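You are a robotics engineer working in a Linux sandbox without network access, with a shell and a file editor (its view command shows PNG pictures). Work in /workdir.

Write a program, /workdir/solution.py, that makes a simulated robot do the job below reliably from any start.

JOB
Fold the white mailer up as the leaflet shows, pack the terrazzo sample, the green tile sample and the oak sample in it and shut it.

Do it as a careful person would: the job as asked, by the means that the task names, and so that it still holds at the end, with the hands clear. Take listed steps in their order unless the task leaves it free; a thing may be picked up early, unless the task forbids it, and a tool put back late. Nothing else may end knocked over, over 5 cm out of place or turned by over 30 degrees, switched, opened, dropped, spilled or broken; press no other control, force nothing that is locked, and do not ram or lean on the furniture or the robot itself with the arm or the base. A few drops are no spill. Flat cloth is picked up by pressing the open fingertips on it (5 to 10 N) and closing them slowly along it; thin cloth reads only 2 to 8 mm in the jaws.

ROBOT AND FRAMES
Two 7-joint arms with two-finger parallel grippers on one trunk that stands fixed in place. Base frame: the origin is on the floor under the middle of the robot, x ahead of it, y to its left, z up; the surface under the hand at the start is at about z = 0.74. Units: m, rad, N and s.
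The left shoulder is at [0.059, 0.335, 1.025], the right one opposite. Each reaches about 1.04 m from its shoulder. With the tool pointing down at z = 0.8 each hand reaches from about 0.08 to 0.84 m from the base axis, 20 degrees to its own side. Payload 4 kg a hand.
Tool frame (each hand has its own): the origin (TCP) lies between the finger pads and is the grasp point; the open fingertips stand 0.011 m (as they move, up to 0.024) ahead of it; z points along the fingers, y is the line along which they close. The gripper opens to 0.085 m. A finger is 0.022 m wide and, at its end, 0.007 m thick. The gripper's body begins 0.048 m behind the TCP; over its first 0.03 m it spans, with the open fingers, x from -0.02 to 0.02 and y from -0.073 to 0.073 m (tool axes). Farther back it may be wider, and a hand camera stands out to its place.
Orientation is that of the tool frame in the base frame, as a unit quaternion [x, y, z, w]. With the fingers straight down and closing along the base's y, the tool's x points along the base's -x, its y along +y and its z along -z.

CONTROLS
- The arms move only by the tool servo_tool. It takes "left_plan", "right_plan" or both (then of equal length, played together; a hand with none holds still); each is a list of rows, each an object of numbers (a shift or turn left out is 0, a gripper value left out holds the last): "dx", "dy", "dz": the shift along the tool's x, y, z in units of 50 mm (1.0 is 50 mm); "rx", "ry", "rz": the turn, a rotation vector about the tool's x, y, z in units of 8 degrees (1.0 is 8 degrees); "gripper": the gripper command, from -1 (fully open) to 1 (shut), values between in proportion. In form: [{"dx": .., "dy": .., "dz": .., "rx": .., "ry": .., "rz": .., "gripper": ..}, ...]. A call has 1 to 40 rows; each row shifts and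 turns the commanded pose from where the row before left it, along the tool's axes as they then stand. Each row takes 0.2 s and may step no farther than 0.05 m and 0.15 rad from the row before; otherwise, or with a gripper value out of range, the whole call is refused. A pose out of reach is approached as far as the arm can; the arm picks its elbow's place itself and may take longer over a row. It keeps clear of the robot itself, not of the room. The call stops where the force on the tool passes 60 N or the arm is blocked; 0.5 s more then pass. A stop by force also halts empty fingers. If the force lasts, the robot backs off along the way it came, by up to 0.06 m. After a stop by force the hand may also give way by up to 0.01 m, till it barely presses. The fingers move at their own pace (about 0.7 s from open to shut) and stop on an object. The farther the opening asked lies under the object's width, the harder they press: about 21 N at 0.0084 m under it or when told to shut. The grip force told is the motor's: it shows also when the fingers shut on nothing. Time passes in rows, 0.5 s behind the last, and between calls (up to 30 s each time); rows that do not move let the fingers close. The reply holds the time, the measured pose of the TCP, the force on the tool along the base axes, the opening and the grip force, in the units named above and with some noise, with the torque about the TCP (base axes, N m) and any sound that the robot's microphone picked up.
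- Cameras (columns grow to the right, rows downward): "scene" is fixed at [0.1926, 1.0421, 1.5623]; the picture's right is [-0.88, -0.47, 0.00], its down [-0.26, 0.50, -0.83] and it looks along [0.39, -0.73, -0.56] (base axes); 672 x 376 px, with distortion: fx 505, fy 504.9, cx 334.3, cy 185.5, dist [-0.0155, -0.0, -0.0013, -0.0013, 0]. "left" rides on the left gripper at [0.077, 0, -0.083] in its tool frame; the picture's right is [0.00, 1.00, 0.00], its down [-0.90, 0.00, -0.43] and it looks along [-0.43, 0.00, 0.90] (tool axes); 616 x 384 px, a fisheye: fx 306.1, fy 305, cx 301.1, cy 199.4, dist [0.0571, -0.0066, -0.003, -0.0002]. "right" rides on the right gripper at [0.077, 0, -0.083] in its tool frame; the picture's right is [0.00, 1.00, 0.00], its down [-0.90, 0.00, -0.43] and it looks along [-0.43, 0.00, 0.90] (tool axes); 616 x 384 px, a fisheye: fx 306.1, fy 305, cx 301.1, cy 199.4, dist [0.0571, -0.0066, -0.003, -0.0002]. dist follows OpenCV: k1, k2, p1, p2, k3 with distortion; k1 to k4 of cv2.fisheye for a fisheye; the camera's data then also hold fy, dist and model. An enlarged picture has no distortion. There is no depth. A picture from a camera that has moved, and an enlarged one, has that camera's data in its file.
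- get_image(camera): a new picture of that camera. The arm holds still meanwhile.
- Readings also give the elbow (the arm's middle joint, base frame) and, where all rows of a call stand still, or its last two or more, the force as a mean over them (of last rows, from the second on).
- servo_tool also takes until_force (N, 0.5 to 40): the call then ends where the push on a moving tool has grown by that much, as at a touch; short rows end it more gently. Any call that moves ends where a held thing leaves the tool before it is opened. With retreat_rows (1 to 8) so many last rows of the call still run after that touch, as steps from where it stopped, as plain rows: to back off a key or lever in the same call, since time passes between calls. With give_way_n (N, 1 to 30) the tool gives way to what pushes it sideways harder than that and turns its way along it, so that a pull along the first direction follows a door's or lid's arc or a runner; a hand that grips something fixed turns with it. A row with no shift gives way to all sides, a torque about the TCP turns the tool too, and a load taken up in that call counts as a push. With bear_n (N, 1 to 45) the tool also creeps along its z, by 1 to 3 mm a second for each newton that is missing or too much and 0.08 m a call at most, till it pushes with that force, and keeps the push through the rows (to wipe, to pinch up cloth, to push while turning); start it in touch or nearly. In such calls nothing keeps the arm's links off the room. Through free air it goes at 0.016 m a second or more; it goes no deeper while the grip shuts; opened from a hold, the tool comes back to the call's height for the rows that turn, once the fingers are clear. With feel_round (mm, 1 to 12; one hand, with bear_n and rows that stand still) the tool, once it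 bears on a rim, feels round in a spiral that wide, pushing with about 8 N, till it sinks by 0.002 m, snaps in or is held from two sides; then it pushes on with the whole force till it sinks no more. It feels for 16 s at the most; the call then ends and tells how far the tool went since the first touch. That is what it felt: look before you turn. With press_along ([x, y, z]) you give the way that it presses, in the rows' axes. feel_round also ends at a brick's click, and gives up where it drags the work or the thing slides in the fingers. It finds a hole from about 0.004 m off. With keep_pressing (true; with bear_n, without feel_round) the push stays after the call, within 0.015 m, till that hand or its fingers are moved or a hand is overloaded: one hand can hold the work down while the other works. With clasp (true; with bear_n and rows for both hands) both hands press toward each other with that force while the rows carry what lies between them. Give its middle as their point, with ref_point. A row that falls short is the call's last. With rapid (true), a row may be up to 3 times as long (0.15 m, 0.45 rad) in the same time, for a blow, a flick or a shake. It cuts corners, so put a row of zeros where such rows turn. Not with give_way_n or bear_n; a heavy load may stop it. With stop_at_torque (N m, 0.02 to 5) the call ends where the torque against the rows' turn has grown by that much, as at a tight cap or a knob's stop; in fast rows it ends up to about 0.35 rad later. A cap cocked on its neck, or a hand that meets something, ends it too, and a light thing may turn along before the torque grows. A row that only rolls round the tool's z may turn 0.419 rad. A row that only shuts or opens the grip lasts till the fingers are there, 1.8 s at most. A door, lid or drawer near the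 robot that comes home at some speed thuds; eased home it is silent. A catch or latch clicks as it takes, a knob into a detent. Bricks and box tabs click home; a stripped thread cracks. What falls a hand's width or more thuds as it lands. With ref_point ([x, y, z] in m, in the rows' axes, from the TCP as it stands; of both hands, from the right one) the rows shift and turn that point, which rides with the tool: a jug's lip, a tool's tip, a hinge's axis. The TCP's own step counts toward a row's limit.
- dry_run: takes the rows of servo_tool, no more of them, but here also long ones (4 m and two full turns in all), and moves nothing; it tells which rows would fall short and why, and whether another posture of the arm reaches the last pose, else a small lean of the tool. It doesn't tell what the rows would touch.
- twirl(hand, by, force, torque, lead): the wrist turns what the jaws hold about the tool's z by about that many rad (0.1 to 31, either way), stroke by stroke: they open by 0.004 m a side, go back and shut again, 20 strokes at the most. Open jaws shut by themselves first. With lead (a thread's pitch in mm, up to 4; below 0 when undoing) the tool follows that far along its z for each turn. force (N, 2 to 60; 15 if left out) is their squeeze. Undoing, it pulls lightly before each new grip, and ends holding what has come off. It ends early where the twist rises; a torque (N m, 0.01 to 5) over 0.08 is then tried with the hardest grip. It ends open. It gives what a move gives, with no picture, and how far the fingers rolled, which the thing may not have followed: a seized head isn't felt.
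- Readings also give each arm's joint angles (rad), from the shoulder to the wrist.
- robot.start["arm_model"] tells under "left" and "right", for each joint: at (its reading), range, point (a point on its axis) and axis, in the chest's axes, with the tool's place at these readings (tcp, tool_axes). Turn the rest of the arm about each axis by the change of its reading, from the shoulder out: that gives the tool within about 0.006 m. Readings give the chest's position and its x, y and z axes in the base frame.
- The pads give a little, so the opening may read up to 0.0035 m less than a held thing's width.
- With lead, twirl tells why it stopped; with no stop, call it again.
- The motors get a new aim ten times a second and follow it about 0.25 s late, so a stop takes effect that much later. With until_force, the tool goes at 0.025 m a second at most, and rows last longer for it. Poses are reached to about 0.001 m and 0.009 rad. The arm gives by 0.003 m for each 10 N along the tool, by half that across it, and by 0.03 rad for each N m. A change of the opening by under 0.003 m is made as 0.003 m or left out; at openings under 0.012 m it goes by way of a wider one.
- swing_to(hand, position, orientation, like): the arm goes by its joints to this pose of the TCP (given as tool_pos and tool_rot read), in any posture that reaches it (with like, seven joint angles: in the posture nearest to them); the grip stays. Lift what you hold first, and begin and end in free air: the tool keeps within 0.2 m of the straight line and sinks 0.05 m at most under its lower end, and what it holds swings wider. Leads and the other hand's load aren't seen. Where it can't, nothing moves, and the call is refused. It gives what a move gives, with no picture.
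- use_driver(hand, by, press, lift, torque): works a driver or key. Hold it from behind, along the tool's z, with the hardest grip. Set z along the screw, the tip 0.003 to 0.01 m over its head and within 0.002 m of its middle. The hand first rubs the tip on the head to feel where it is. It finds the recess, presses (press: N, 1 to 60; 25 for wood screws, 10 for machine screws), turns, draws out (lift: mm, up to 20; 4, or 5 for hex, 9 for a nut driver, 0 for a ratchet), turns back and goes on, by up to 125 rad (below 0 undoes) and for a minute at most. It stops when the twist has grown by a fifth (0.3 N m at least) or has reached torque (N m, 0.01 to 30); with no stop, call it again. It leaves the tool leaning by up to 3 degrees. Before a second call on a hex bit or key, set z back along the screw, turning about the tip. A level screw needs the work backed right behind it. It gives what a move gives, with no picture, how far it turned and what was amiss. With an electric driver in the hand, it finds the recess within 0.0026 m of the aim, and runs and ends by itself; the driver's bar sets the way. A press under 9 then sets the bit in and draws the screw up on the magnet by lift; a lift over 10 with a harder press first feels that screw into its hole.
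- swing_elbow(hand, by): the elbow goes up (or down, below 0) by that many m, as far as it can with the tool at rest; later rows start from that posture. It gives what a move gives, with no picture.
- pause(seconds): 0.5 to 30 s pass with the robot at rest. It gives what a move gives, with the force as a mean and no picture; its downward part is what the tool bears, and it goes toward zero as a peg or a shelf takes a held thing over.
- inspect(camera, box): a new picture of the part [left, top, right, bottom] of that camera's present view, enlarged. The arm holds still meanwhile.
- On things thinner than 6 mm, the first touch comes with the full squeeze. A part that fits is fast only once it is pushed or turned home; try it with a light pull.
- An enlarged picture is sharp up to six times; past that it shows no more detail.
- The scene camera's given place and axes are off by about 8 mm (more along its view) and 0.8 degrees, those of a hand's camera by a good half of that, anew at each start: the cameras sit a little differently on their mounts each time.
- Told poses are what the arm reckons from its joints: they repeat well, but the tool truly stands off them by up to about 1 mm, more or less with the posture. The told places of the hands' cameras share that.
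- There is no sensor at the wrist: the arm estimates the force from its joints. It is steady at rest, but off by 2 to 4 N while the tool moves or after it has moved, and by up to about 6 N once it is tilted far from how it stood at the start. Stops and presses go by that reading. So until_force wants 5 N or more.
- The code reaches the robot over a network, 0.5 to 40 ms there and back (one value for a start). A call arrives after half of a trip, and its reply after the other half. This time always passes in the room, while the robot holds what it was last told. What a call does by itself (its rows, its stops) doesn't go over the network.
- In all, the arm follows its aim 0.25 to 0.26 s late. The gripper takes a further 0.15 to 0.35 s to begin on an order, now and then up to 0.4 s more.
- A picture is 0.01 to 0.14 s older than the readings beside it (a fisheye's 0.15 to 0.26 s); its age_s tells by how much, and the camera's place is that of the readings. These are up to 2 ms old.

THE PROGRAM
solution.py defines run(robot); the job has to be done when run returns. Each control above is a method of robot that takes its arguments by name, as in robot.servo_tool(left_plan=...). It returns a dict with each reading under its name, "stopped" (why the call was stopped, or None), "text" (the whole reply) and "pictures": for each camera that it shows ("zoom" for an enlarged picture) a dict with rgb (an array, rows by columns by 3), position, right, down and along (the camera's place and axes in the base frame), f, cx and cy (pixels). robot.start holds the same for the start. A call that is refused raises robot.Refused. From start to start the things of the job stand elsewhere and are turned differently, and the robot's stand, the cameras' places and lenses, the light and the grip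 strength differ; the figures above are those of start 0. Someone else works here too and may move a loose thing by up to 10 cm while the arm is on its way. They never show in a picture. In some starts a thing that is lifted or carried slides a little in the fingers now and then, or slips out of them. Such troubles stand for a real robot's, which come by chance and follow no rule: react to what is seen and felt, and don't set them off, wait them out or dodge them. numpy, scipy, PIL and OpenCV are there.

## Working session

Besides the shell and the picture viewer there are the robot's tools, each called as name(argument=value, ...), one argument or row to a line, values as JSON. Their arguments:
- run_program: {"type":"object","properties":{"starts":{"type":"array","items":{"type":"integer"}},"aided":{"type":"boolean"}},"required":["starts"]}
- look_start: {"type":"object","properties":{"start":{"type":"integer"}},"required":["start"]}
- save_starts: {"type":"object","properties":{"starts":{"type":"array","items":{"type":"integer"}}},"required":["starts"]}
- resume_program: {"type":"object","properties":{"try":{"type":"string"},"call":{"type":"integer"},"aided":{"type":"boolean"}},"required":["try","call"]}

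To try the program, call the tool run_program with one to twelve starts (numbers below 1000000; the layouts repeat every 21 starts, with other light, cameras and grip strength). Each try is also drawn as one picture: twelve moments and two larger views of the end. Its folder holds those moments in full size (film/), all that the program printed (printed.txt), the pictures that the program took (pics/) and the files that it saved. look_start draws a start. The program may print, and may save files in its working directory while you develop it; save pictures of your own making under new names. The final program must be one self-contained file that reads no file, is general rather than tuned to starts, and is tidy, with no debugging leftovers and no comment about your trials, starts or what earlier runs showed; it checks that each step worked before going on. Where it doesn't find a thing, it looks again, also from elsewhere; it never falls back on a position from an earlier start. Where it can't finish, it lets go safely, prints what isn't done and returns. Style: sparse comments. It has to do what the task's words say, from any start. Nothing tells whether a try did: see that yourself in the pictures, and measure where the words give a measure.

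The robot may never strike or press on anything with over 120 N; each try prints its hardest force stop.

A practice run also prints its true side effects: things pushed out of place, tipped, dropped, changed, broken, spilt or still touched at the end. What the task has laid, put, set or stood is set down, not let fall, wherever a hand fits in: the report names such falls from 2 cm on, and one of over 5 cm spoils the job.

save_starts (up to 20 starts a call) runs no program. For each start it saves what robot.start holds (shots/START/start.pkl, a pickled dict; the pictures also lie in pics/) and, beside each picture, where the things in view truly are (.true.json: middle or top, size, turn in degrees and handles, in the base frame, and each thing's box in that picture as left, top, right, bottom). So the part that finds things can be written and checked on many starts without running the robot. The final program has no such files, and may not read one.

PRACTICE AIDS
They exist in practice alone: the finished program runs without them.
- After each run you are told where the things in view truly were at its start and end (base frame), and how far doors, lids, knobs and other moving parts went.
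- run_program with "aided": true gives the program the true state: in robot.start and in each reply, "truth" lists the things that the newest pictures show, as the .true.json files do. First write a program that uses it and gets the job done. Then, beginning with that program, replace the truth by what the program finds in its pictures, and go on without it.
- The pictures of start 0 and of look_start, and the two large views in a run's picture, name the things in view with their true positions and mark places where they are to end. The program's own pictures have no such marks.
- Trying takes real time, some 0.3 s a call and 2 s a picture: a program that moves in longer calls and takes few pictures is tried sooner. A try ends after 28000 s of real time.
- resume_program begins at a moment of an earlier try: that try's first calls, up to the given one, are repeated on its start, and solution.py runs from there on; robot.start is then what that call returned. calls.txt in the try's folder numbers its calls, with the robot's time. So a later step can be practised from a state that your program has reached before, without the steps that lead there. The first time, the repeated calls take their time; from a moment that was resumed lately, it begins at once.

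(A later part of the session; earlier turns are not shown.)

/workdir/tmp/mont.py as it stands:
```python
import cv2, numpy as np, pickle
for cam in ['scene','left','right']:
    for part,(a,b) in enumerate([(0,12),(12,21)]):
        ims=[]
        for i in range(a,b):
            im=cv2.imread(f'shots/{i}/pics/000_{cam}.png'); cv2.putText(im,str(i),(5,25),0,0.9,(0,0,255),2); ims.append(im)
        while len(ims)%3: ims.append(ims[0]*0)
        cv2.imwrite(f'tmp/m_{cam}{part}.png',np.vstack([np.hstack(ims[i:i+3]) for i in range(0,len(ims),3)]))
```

View /workdir/runs/039_start8/film.png

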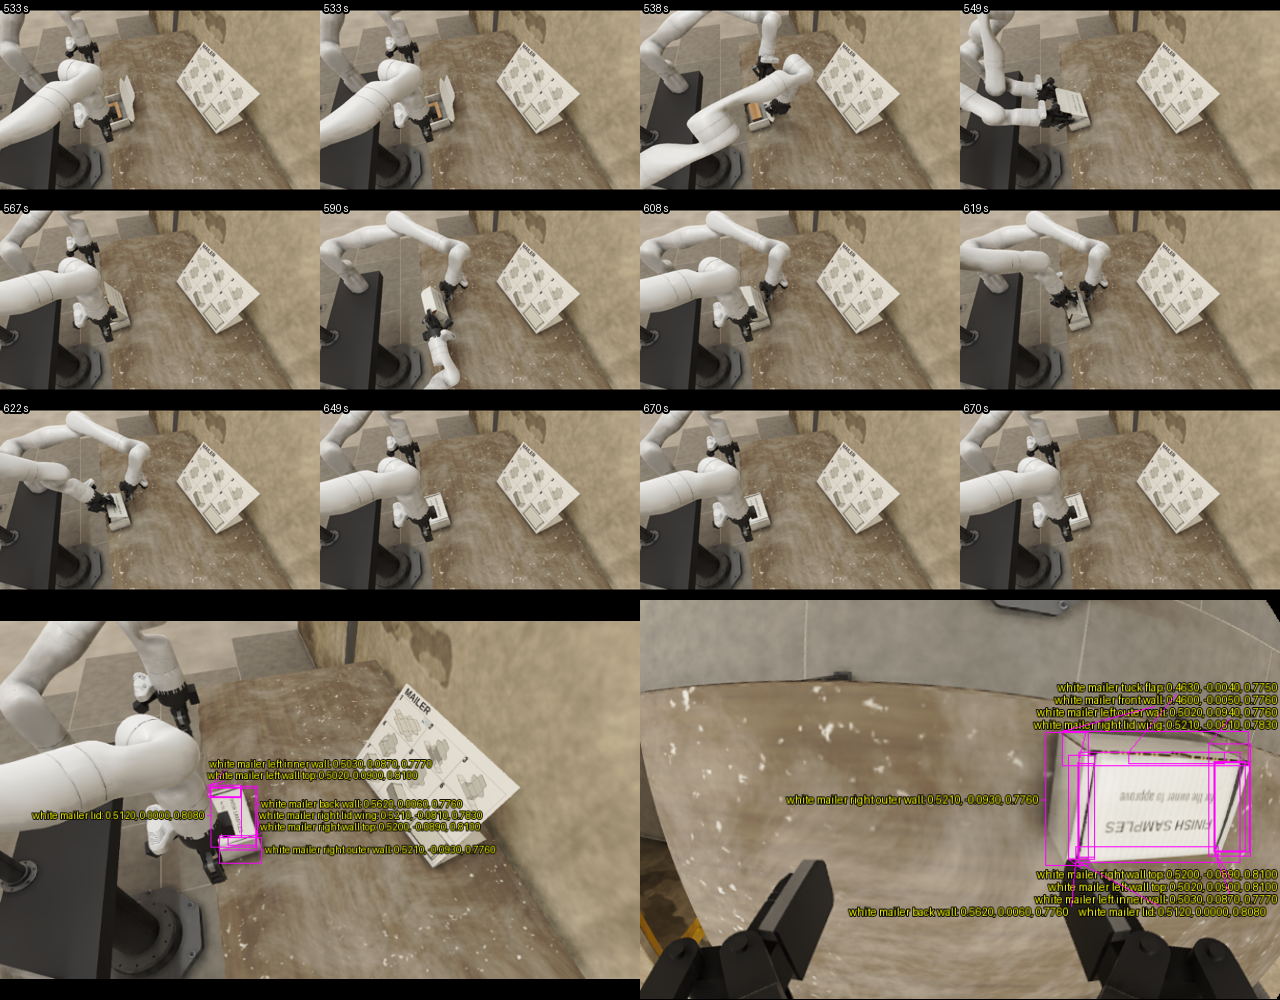

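```bash
cd /workdir
cp -r src tmp/src_039
```

```text
(no output)
```

```bash
cd /workdir; cat dev/mont.py; python3 - <<'P'
import cv2,numpy as np
ims=[cv2.resize(cv2.imread('shots/%d/pics/000_%s.png'%(n,'scene')),(400,224),interpolation=cv2.INTER_AREA) for n in range(21)]
for n,i in enumerate(ims): cv2.putText(i,str(n),(5,20),0,.7,(0,0,255),2)
ims+= [np.zeros_like(ims[0])]*3
cv2.imwrite('tmp/a.png',np.vstack([np.hstack(ims[i:i+4]) for i in range(0,24,4)]))
P
```

```text
import cv2, numpy as np, sys, glob
def mont(fs,out,cols=3,w=672,h=384):
    ims=[]
    for f in fs:
        im=cv2.imread(f); s=min(w/im.shape[1],h/im.shape[0]); im=cv2.resize(im,None,fx=s,fy=s,interpolation=cv2.INTER_AREA if s<1 else cv2.INTER_CUBIC)
        c=np.zeros((h,w,3),np.uint8); c[:im.shape[0],:im.shape[1]]=im[:h,:w]
        cv2.putText(c,f.split('/')[-1][:-4],(4,16),0,0.55,(0,0,255),2); ims.append(c)
    while len(ims)%cols: ims.append(ims[0]*0)
    cv2.imwrite(out,np.vstack([np.hstack(ims[i:i+cols]) for i in range(0,len(ims),cols)]))
if __name__=='__main__':
    # mont.py cols width files...
    cols=int(sys.argv[1]); w=int(sys.argv[2]); mont(sys.argv[3:],'/workdir/tmp/a.png',cols,w,int(w*384/672))
```

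View /workdir/tmp/a.png

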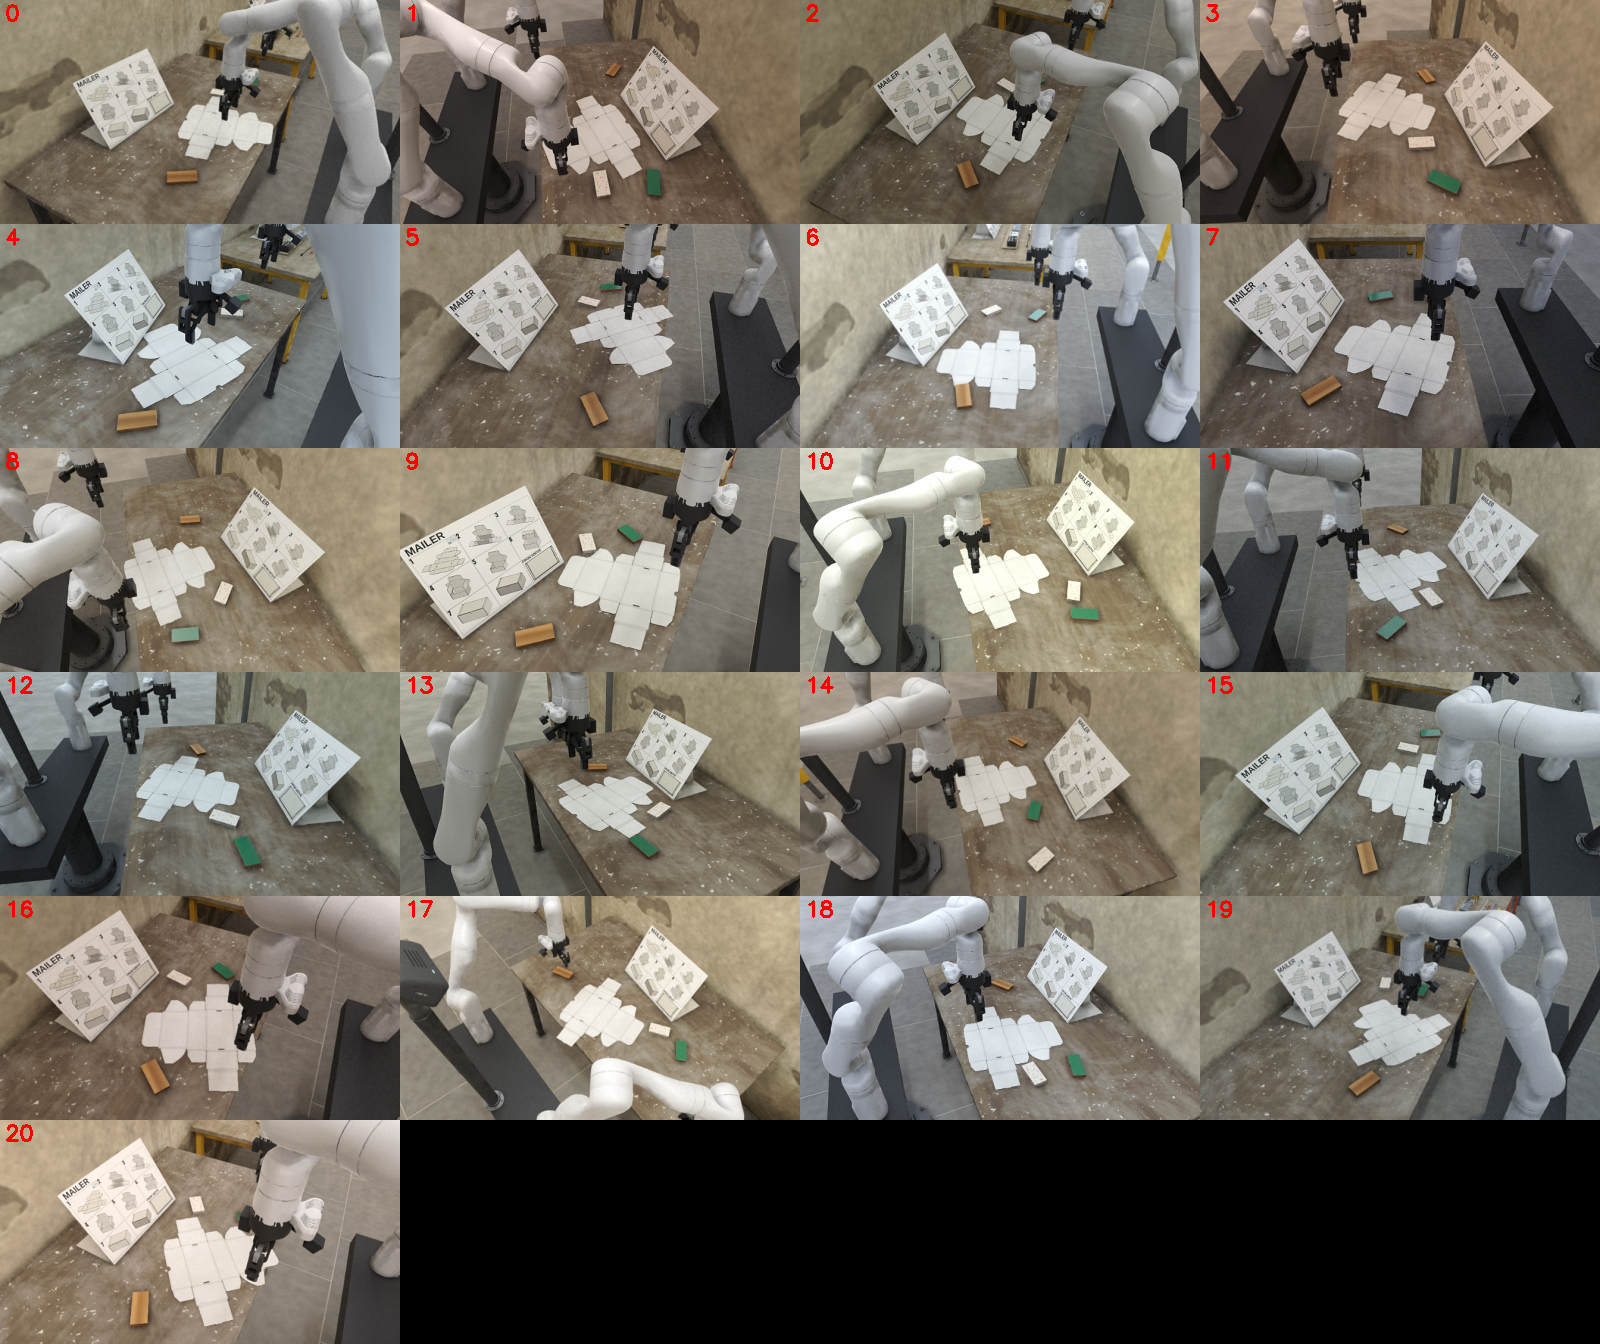

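```bash
cd /workdir && ls -la . src dev && cat dev/b
```

```text
.:
total 80
drwxr-xr-x 10 agent agent  4096 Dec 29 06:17 .
drwxr-xr-x 22 root  root   4096 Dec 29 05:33 ..
drwxr-xr-x  2 agent agent  4096 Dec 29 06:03 __pycache__
drwxr-xr-x  2 agent agent  4096 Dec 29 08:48 dev
drwxr-xr-x  2 agent agent  4096 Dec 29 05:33 pics
drwxr-xr-x 39 agent agent  4096 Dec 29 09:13 runs
drwxr-xr-x 23 agent agent  4096 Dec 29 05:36 shots
-rw-r--r--  1 agent agent 29371 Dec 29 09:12 solution.py
drwxr-xr-x  2 agent agent  4096 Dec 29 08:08 src
drwxr-xr-x  3 agent agent  4096 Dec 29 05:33 start0
drwxr-xr-x  3 agent agent  4096 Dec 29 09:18 tmp

dev:
total 148
drwxr-xr-x  2 agent agent 4096 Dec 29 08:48 .
drwxr-xr-x 10 agent agent 4096 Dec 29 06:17 ..
-rwxr-xr-x  1 agent agent  447 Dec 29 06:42 b
-rw-r--r--  1 agent agent 4625 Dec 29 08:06 chk.py
-rw-r--r--  1 agent agent  689 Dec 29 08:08 common.py
-rw-r--r--  1 agent agent 2663 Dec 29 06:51 dev.py
-rw-r--r--  1 agent agent  961 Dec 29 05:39 e1.py
-rw-r--r--  1 agent agent  937 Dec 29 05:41 e2.py
-rw-r--r--  1 agent agent 1281 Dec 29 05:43 e3.py
-rw-r--r--  1 agent agent 1816 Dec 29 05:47 e4.py
-rw-r--r--  1 agent agent 1342 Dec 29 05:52 e5.py
-rw-r--r--  1 agent agent  775 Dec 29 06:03 e6.py
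-rwxr-xr-x  1 agent agent  112 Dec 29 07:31 l
-rw-r--r--  1 agent agent 5307 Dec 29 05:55 lib0.py
-rwxr-xr-x  1 agent agent  214 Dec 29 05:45 mk.sh
-rw-r--r--  1 agent agent  720 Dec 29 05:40 mont.py
-rwxr-xr-x  1 agent agent  464 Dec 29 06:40 p
-rw-r--r--  1 agent agent  853 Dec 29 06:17 t1.py
-rw-r--r--  1 agent agent 1432 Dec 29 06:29 t2.py
-rw-r--r--  1 agent agent  845 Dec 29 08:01 t3.py
-rw-r--r--  1 agent agent 1868 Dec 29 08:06 t4.py
-rw-r--r--  1 agent agent 1036 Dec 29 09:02 t5.py
-rw-r--r--  1 agent agent  557 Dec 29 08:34 t6.py
-rw-r--r--  1 agent agent 1508 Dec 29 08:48 t7.py
-rw-r--r--  1 agent agent  607 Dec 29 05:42 tools.py
-rw-r--r--  1 agent agent 3585 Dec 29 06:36 x1.py
-rw-r--r--  1 agent agent 1178 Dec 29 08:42 x10.py
-rw-r--r--  1 agent agent 1636 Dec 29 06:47 x2.py
-rw-r--r--  1 agent agent 1110 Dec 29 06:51 x3.py
-rw-r--r--  1 agent agent 2192 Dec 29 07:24 x4.py
-rw-r--r--  1 agent agent 1141 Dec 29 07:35 x5.py
-rw-r--r--  1 agent agent 3092 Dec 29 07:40 x6.py
-rw-r--r--  1 agent agent 1760 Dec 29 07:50 x7.py
-rw-r--r--  1 agent agent 1242 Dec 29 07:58 x8.py
-rw-r--r--  1 agent agent  217 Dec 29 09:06 x9.py

src:
total 44
drwxr-xr-x  2 agent agent  4096 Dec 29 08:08 .
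drwxr-xr-x 10 agent agent  4096 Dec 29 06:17 ..
-rw-r--r--  1 agent agent  5389 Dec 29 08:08 a_core.py
-rw-r--r--  1 agent agent  4674 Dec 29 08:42 b_rig.py
-rw-r--r--  1 agent agent  1194 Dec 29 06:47 d_moves.py
-rw-r--r--  1 agent agent 14531 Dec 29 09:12 e_steps.py
#!/bin/bash
# b [exp.py] [CALL0] : build solution.py (with dev harness + experiment if given)
cd /workdir
python3 - "$@" <<'P'
import sys,glob
s='\n'.join(open(f).read() for f in sorted(glob.glob('src/*.py')))
if len(sys.argv)>1:
    s+='\nCALL0=%s\n'%(sys.argv[2] if len(sys.argv)>2 else 0)+open('dev/dev.py').read()+open('dev/common.py').read()+open('dev/'+sys.argv[1]).read()
open('solution.py','w').write(s); compile(s,'solution.py','exec')
P
```

```bash
cd /workdir && cat src/a_core.py src/b_rig.py src/d_moves.py
```

```text
"""Folds a roll-end mailer, packs three samples in it and shuts it.

Lengths are in mm, angles in degrees. The mailer's frame has its origin on the table under the middle of the
base, X along the base and Y toward the lid. side = +1 is the right hand and the mailer's +X end.
"""
import re
from contextlib import contextmanager

import cv2
import numpy as np
from scipy import ndimage
from scipy.spatial.transform import Rotation

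EX, EY, EZ = np.eye(3)
HAND = {1: 'right', -1: 'left'}


class Trouble(Exception):
    pass


def vec(*v):
    return np.array(v, float)


def unit(v):
    return np.asarray(v, float) / np.linalg.norm(v)


def sin(a):
    return np.sin(np.radians(a))


def cos(a):
    return np.cos(np.radians(a))


def wrap(a, period=360):
    return (a + period / 2) % period - period / 2


def turn(axis, angle):
    return Rotation.from_rotvec(unit(axis) * np.radians(angle)).as_matrix()


def axes(z, x):
    z = unit(z)
    x = unit(np.asarray(x, float) - z * np.dot(x, z))
    return np.column_stack([x, np.cross(z, x), z])


def reach(opening):
    """How far the fingertips stand ahead of the TCP."""
    return 24 + 57.2 * (np.sqrt(1 - ((opening / 2 - 5.5) / 57.2) ** 2) - 0.9954)


class Pose:
    """A pose of the TCP with the opening of the fingers."""

    def __init__(self, p, R, opening):
        self.p, self.R, self.opening = np.asarray(p, float), R, opening

    def shifted(self, *d):
        return Pose(self.p + vec(*d), self.R, self.opening)

    def backed(self, distance):
        return self.shifted(*(-distance * self.R[:, 2]))

    def opened(self, opening):
        return Pose(self.p, self.R, opening)

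    def mirrored(self, side):
        if side > 0:
            return self
        return Pose(self.p * (-1, 1, 1), np.diag([-1, 1, 1]) @ self.R @ np.diag([1, -1, 1]), self.opening)

    def tip(self):
        return self.p + self.R[:, 2] * reach(self.opening)


def tip_at(point, R, opening=0, finger=0):
    """The pose that puts the middle of the fingertips (or the inner edge of finger +-1) at a point."""
    return Pose(np.asarray(point, float) - R @ vec(0, finger * opening / 2, reach(opening)), R, opening)


class Place:
    """A frame that lies on the table."""

    def __init__(self, x, y, yaw, z):
        self.x, self.y, self.yaw, self.z = x, y, yaw, z
        self.o, self.R = vec(x, y, z), turn(EZ, yaw)

    def world(self, points):
        return np.asarray(points, float) @ self.R.T + self.o

    def local(self, points):
        return (np.asarray(points, float) - self.o) @ self.R

    def __call__(self, pose):
        return Pose(self.world(pose.p), self.R @ pose.R, pose.opening)


# ---------------------------------------------------------------- the blank

CARD = 3.0
WALL_Y, SIDE_X, WALL_H = 51.6, 93.3, 68.7


def both_sides(half):
    return half + [(-x, y) for x, y in half[::-1]]


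def make_panels():
    """name: (parent, a point of the crease, the way from the crease into the panel, outline), all laid flat."""
    ear = [(90, 53.7), (133.5, 54), (137.5, 58), (137.5, 102), (112, 116.5), (90, 118)]
    wing = [(82, 123), (91, 124), (100, 127), (112, 134), (123, 143), (133, 154), (141.5, 165), (141.5, 192.5),
            (82, 213)]
    tuck = [(77.5, 220.1), (77.5, 260.5), (75.8, 269), (71, 276), (64, 280.8), (55.5, 282.5)]
    panels = {
        'base': (None, None, None, both_sides([(93.3, -51.6), (93.3, 51.6)])),
        'front': ('base', (0, -51.6), (0, -1), both_sides([(90, -120.3), (90, -51.6)])),
        'back': ('base', (0, 51.6), (0, 1), both_sides([(90, 51.6), (90, 120.3)])),
        'lid': ('back', (0, 120.3), (0, 1), both_sides([(82, 120.3), (82, 220.1)])),
        'tuck': ('lid', (0, 220.1), (0, 1), both_sides(tuck)),
    }
    for s in (1, -1):
        for name, parent, x, outline in (
                ('front ear', 'front', 90, [(x, -y) for x, y in ear]),
                ('back ear', 'back', 90, ear),
                ('wing', 'lid', 82, wing),
                ('outer', 'base', 93.3, [(93.3, -52), (162.3, -52), (162.3, 52), (93.3, 52)]),
                ('top', ('outer', s), 162.3, [(162.3, -48.3), (169.1, -48), (169.1, 48), (162.3, 48.3)]),
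                ('inner', ('top', s), 169.1, [(169.1, -48), (236.5, -45), (236.5, 45), (169.1, 48)])):
            panels[name, s] = (parent, (s * x, 0), (s, 0), [(s * u, v) for u, v in outline])
    return panels


PANELS = make_panels()


def fold(angles):
    """The rotation and shift that take each flat panel to its folded place."""
    frames = {'base': (np.eye(3), np.zeros(3))}
    for name, (parent, crease, way, _) in PANELS.items():
        if parent:
            R, t = frames[parent]
            angle = angles.get(name, 0)
            if angle:
                Q, c = turn((way[1], -way[0], 0), angle), vec(*crease, CARD / 2)
                R, t = R @ Q, t + R @ (c - Q @ c)
            frames[name] = R, t
    return frames


def on_panel(name, angles, x, y, z=0.0):
    """Where a point of the flat blank goes; z = 0 is the outer face."""
    R, t = fold(angles)[name]
    return R @ vec(x, y, z) + t


def riding(pose, name, angles):
    """Where a pose that is fixed to a panel of the flat blank goes."""
    R, t = fold(angles)[name]
    return Pose(R @ pose.p + t, R @ pose.R, pose.opening)


def sweep(start, end, step):
    return np.linspace(start, end, max(2, int(np.ceil(abs(end - start) / step)) + 1))

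# ---------------------------------------------------------------- the robot


def split(R, side):
    """Lean (a rotation vector) and camera bearing of a tool, the bearing within the wrist's range."""
    axis = np.cross(-EZ, R[:, 2])
    lean = axis * np.arctan2(np.linalg.norm(axis), -R[2, 2]) / max(np.linalg.norm(axis), 1e-9)
    x = Rotation.from_rotvec(-lean).apply(R[:, 0])
    return np.r_[lean, np.radians((np.degrees(np.arctan2(side * x[1], -x[0])) + 50) % 360 - 50)]


def join(parts, side):
    return Rotation.from_rotvec(parts[:3]).as_matrix() @ axes(-EZ, (-np.cos(parts[3]), side * np.sin(parts[3]), 0))


class Rig:
    """Keeps the commanded poses, since the robot's rows are steps from them."""

    def __init__(self, robot):
        self.robot, self.state = robot, robot.start
        self.aim = {side: self.pose(side) for side in HAND}
        self.clicks = 0

    def call(self, name, **arguments):
        reply = getattr(self.robot, name)(**arguments)
        self.clicks += len(re.findall(r'heard:.*click', reply['text']))
        if 'left_tool_pos' in reply:
            self.state = reply
        return reply

    def read(self, side, name):
        return np.array(self.state[f'{HAND[side]}_{name}'], float)

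    def pose(self, side):
        return Pose(1000 * self.read(side, 'tool_pos'), Rotation.from_quat(self.read(side, 'tool_rot')).as_matrix(),
                    1000 * float(self.read(side, 'opening')))

    def force(self, side):
        return self.read(side, 'wrist_force')

    def settle(self, side):
        """Takes the measured pose as the commanded one. Only for a hand that touches nothing."""
        self.aim[side] = self.pose(side).opened(self.aim[side].opening)

    def steps(self, side, path, pace):
        poses, last = [], self.aim[side]
        for goal in path:
            a, b = split(last.R, side), split(goal.R, side)
            swing = np.degrees(np.linalg.norm(b[:3] - a[:3]))
            size = max(np.linalg.norm(goal.p - last.p) / pace, swing / 7)
            n = max(1, int(np.ceil(max(size, np.degrees(abs(b[3] - a[3])) / 8))))
            while True:
                part = [Pose(last.p + (goal.p - last.p) * t, join(a + (b - a) * t, side), goal.opening)
                        for t in np.arange(1, n + 1) / n]
                turns = [Rotation.from_matrix(u.R.T @ v.R).magnitude() for u, v in zip([last] + part, part)]
                if max(turns) < 0.147:
                    break
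                n += 1
            poses += part
            last = goal
        return poses

    def rows(self, side, poses):
        rows = []
        for goal in poses:
            last, self.aim[side] = self.aim[side], goal
            step = np.r_[last.R.T @ (goal.p - last.p) / 50,
                         Rotation.from_matrix(last.R.T @ goal.R).as_rotvec(degrees=True) / 8,
                         np.clip(1 - goal.opening / 42.5, -1, 1)]
            rows.append(dict(zip(('dx', 'dy', 'dz', 'rx', 'ry', 'rz', 'gripper'), map(float, step))))
        return rows

    def move(self, paths, pace=35, carrying=False, **options):
        """Takes each hand through its poses at pace mm a row. False if it was stopped on the way."""
        poses = {side: self.steps(side, path, pace) for side, path in paths.items()}
        while any(poses.values()):
            n = max(map(len, poses.values()))
            poses = {side: path + [(path or [self.aim[side]])[-1]] * (n - len(path)) for side, path in poses.items()}
            plans = {HAND[side] + '_plan': self.rows(side, path[:40]) for side, path in poses.items()}
            reply = self.call('servo_tool', **plans, **options)
            if not reply['stopped'] and 'out of reach' not in reply['text']:
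                poses = {side: path[40:] for side, path in poses.items()}
                continue
            wanted = dict(self.aim)
            for side in HAND if reply['stopped'] else poses:
                self.settle(side)
            # Card that slides off half open fingers also counts as a lost load.
            if carrying or 'left the tool' not in str(reply['stopped']):
                return False
            row = min(int(re.findall(r'row (\d+)', reply['stopped'] + ' row 40')[0]), 40, n)
            poses = {side: self.steps(side, poses[side][row - 1:] if side in poses else [wanted[side]], 45)
                     for side in HAND}
        return True

    def go(self, side, *path, **options):
        return self.move({side: path}, **options)

    def pause(self, seconds):
        self.call('pause', seconds=seconds)

    def picture(self, camera):
        return self.call('get_image', camera=camera)['pictures'][camera]

# ---------------------------------------------------------------- moves on the mailer

UPRIGHT = axes(-EZ, -EY)
HOME = tip_at((200, -40, 210), UPRIGHT, 85)
GIVE, SPLAY = 0.58, 0.14  # mm per N of push: the arm gives along it, and would slide away from its shoulder


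def lowest(pose):
    return min((pose.p + pose.R @ vec(x, y, reach(pose.opening)))[2]
               for x in (-11, 11) for y in (-pose.opening / 2 - 5, pose.opening / 2 + 5))


def resting(x, y, R, opening, height=CARD):
    """The pose in which the fingertips just touch a level face."""
    pose = tip_at((x, y, height), R, opening)
    return pose.shifted(0, 0, height - lowest(pose))


def pressing(pose, side, force):
    """The aim (base frame) that makes a resting hand push straight down."""
    outward = unit((pose.p - vec(59, -side * 335, 0)) * (1, 1, 0))
    return pose.shifted(*(-force * (GIVE * EZ + SPLAY * outward)))


def hooked(edge, outward, R, opening, finger, depth):
    """The pose in which a finger's inner face lies behind a panel's edge and overlaps it by depth."""
    steep = finger * R[:, 1] @ outward > 0
    return tip_at(edge + depth * (R[:, 2] if steep else -outward), R, opening, finger)
```

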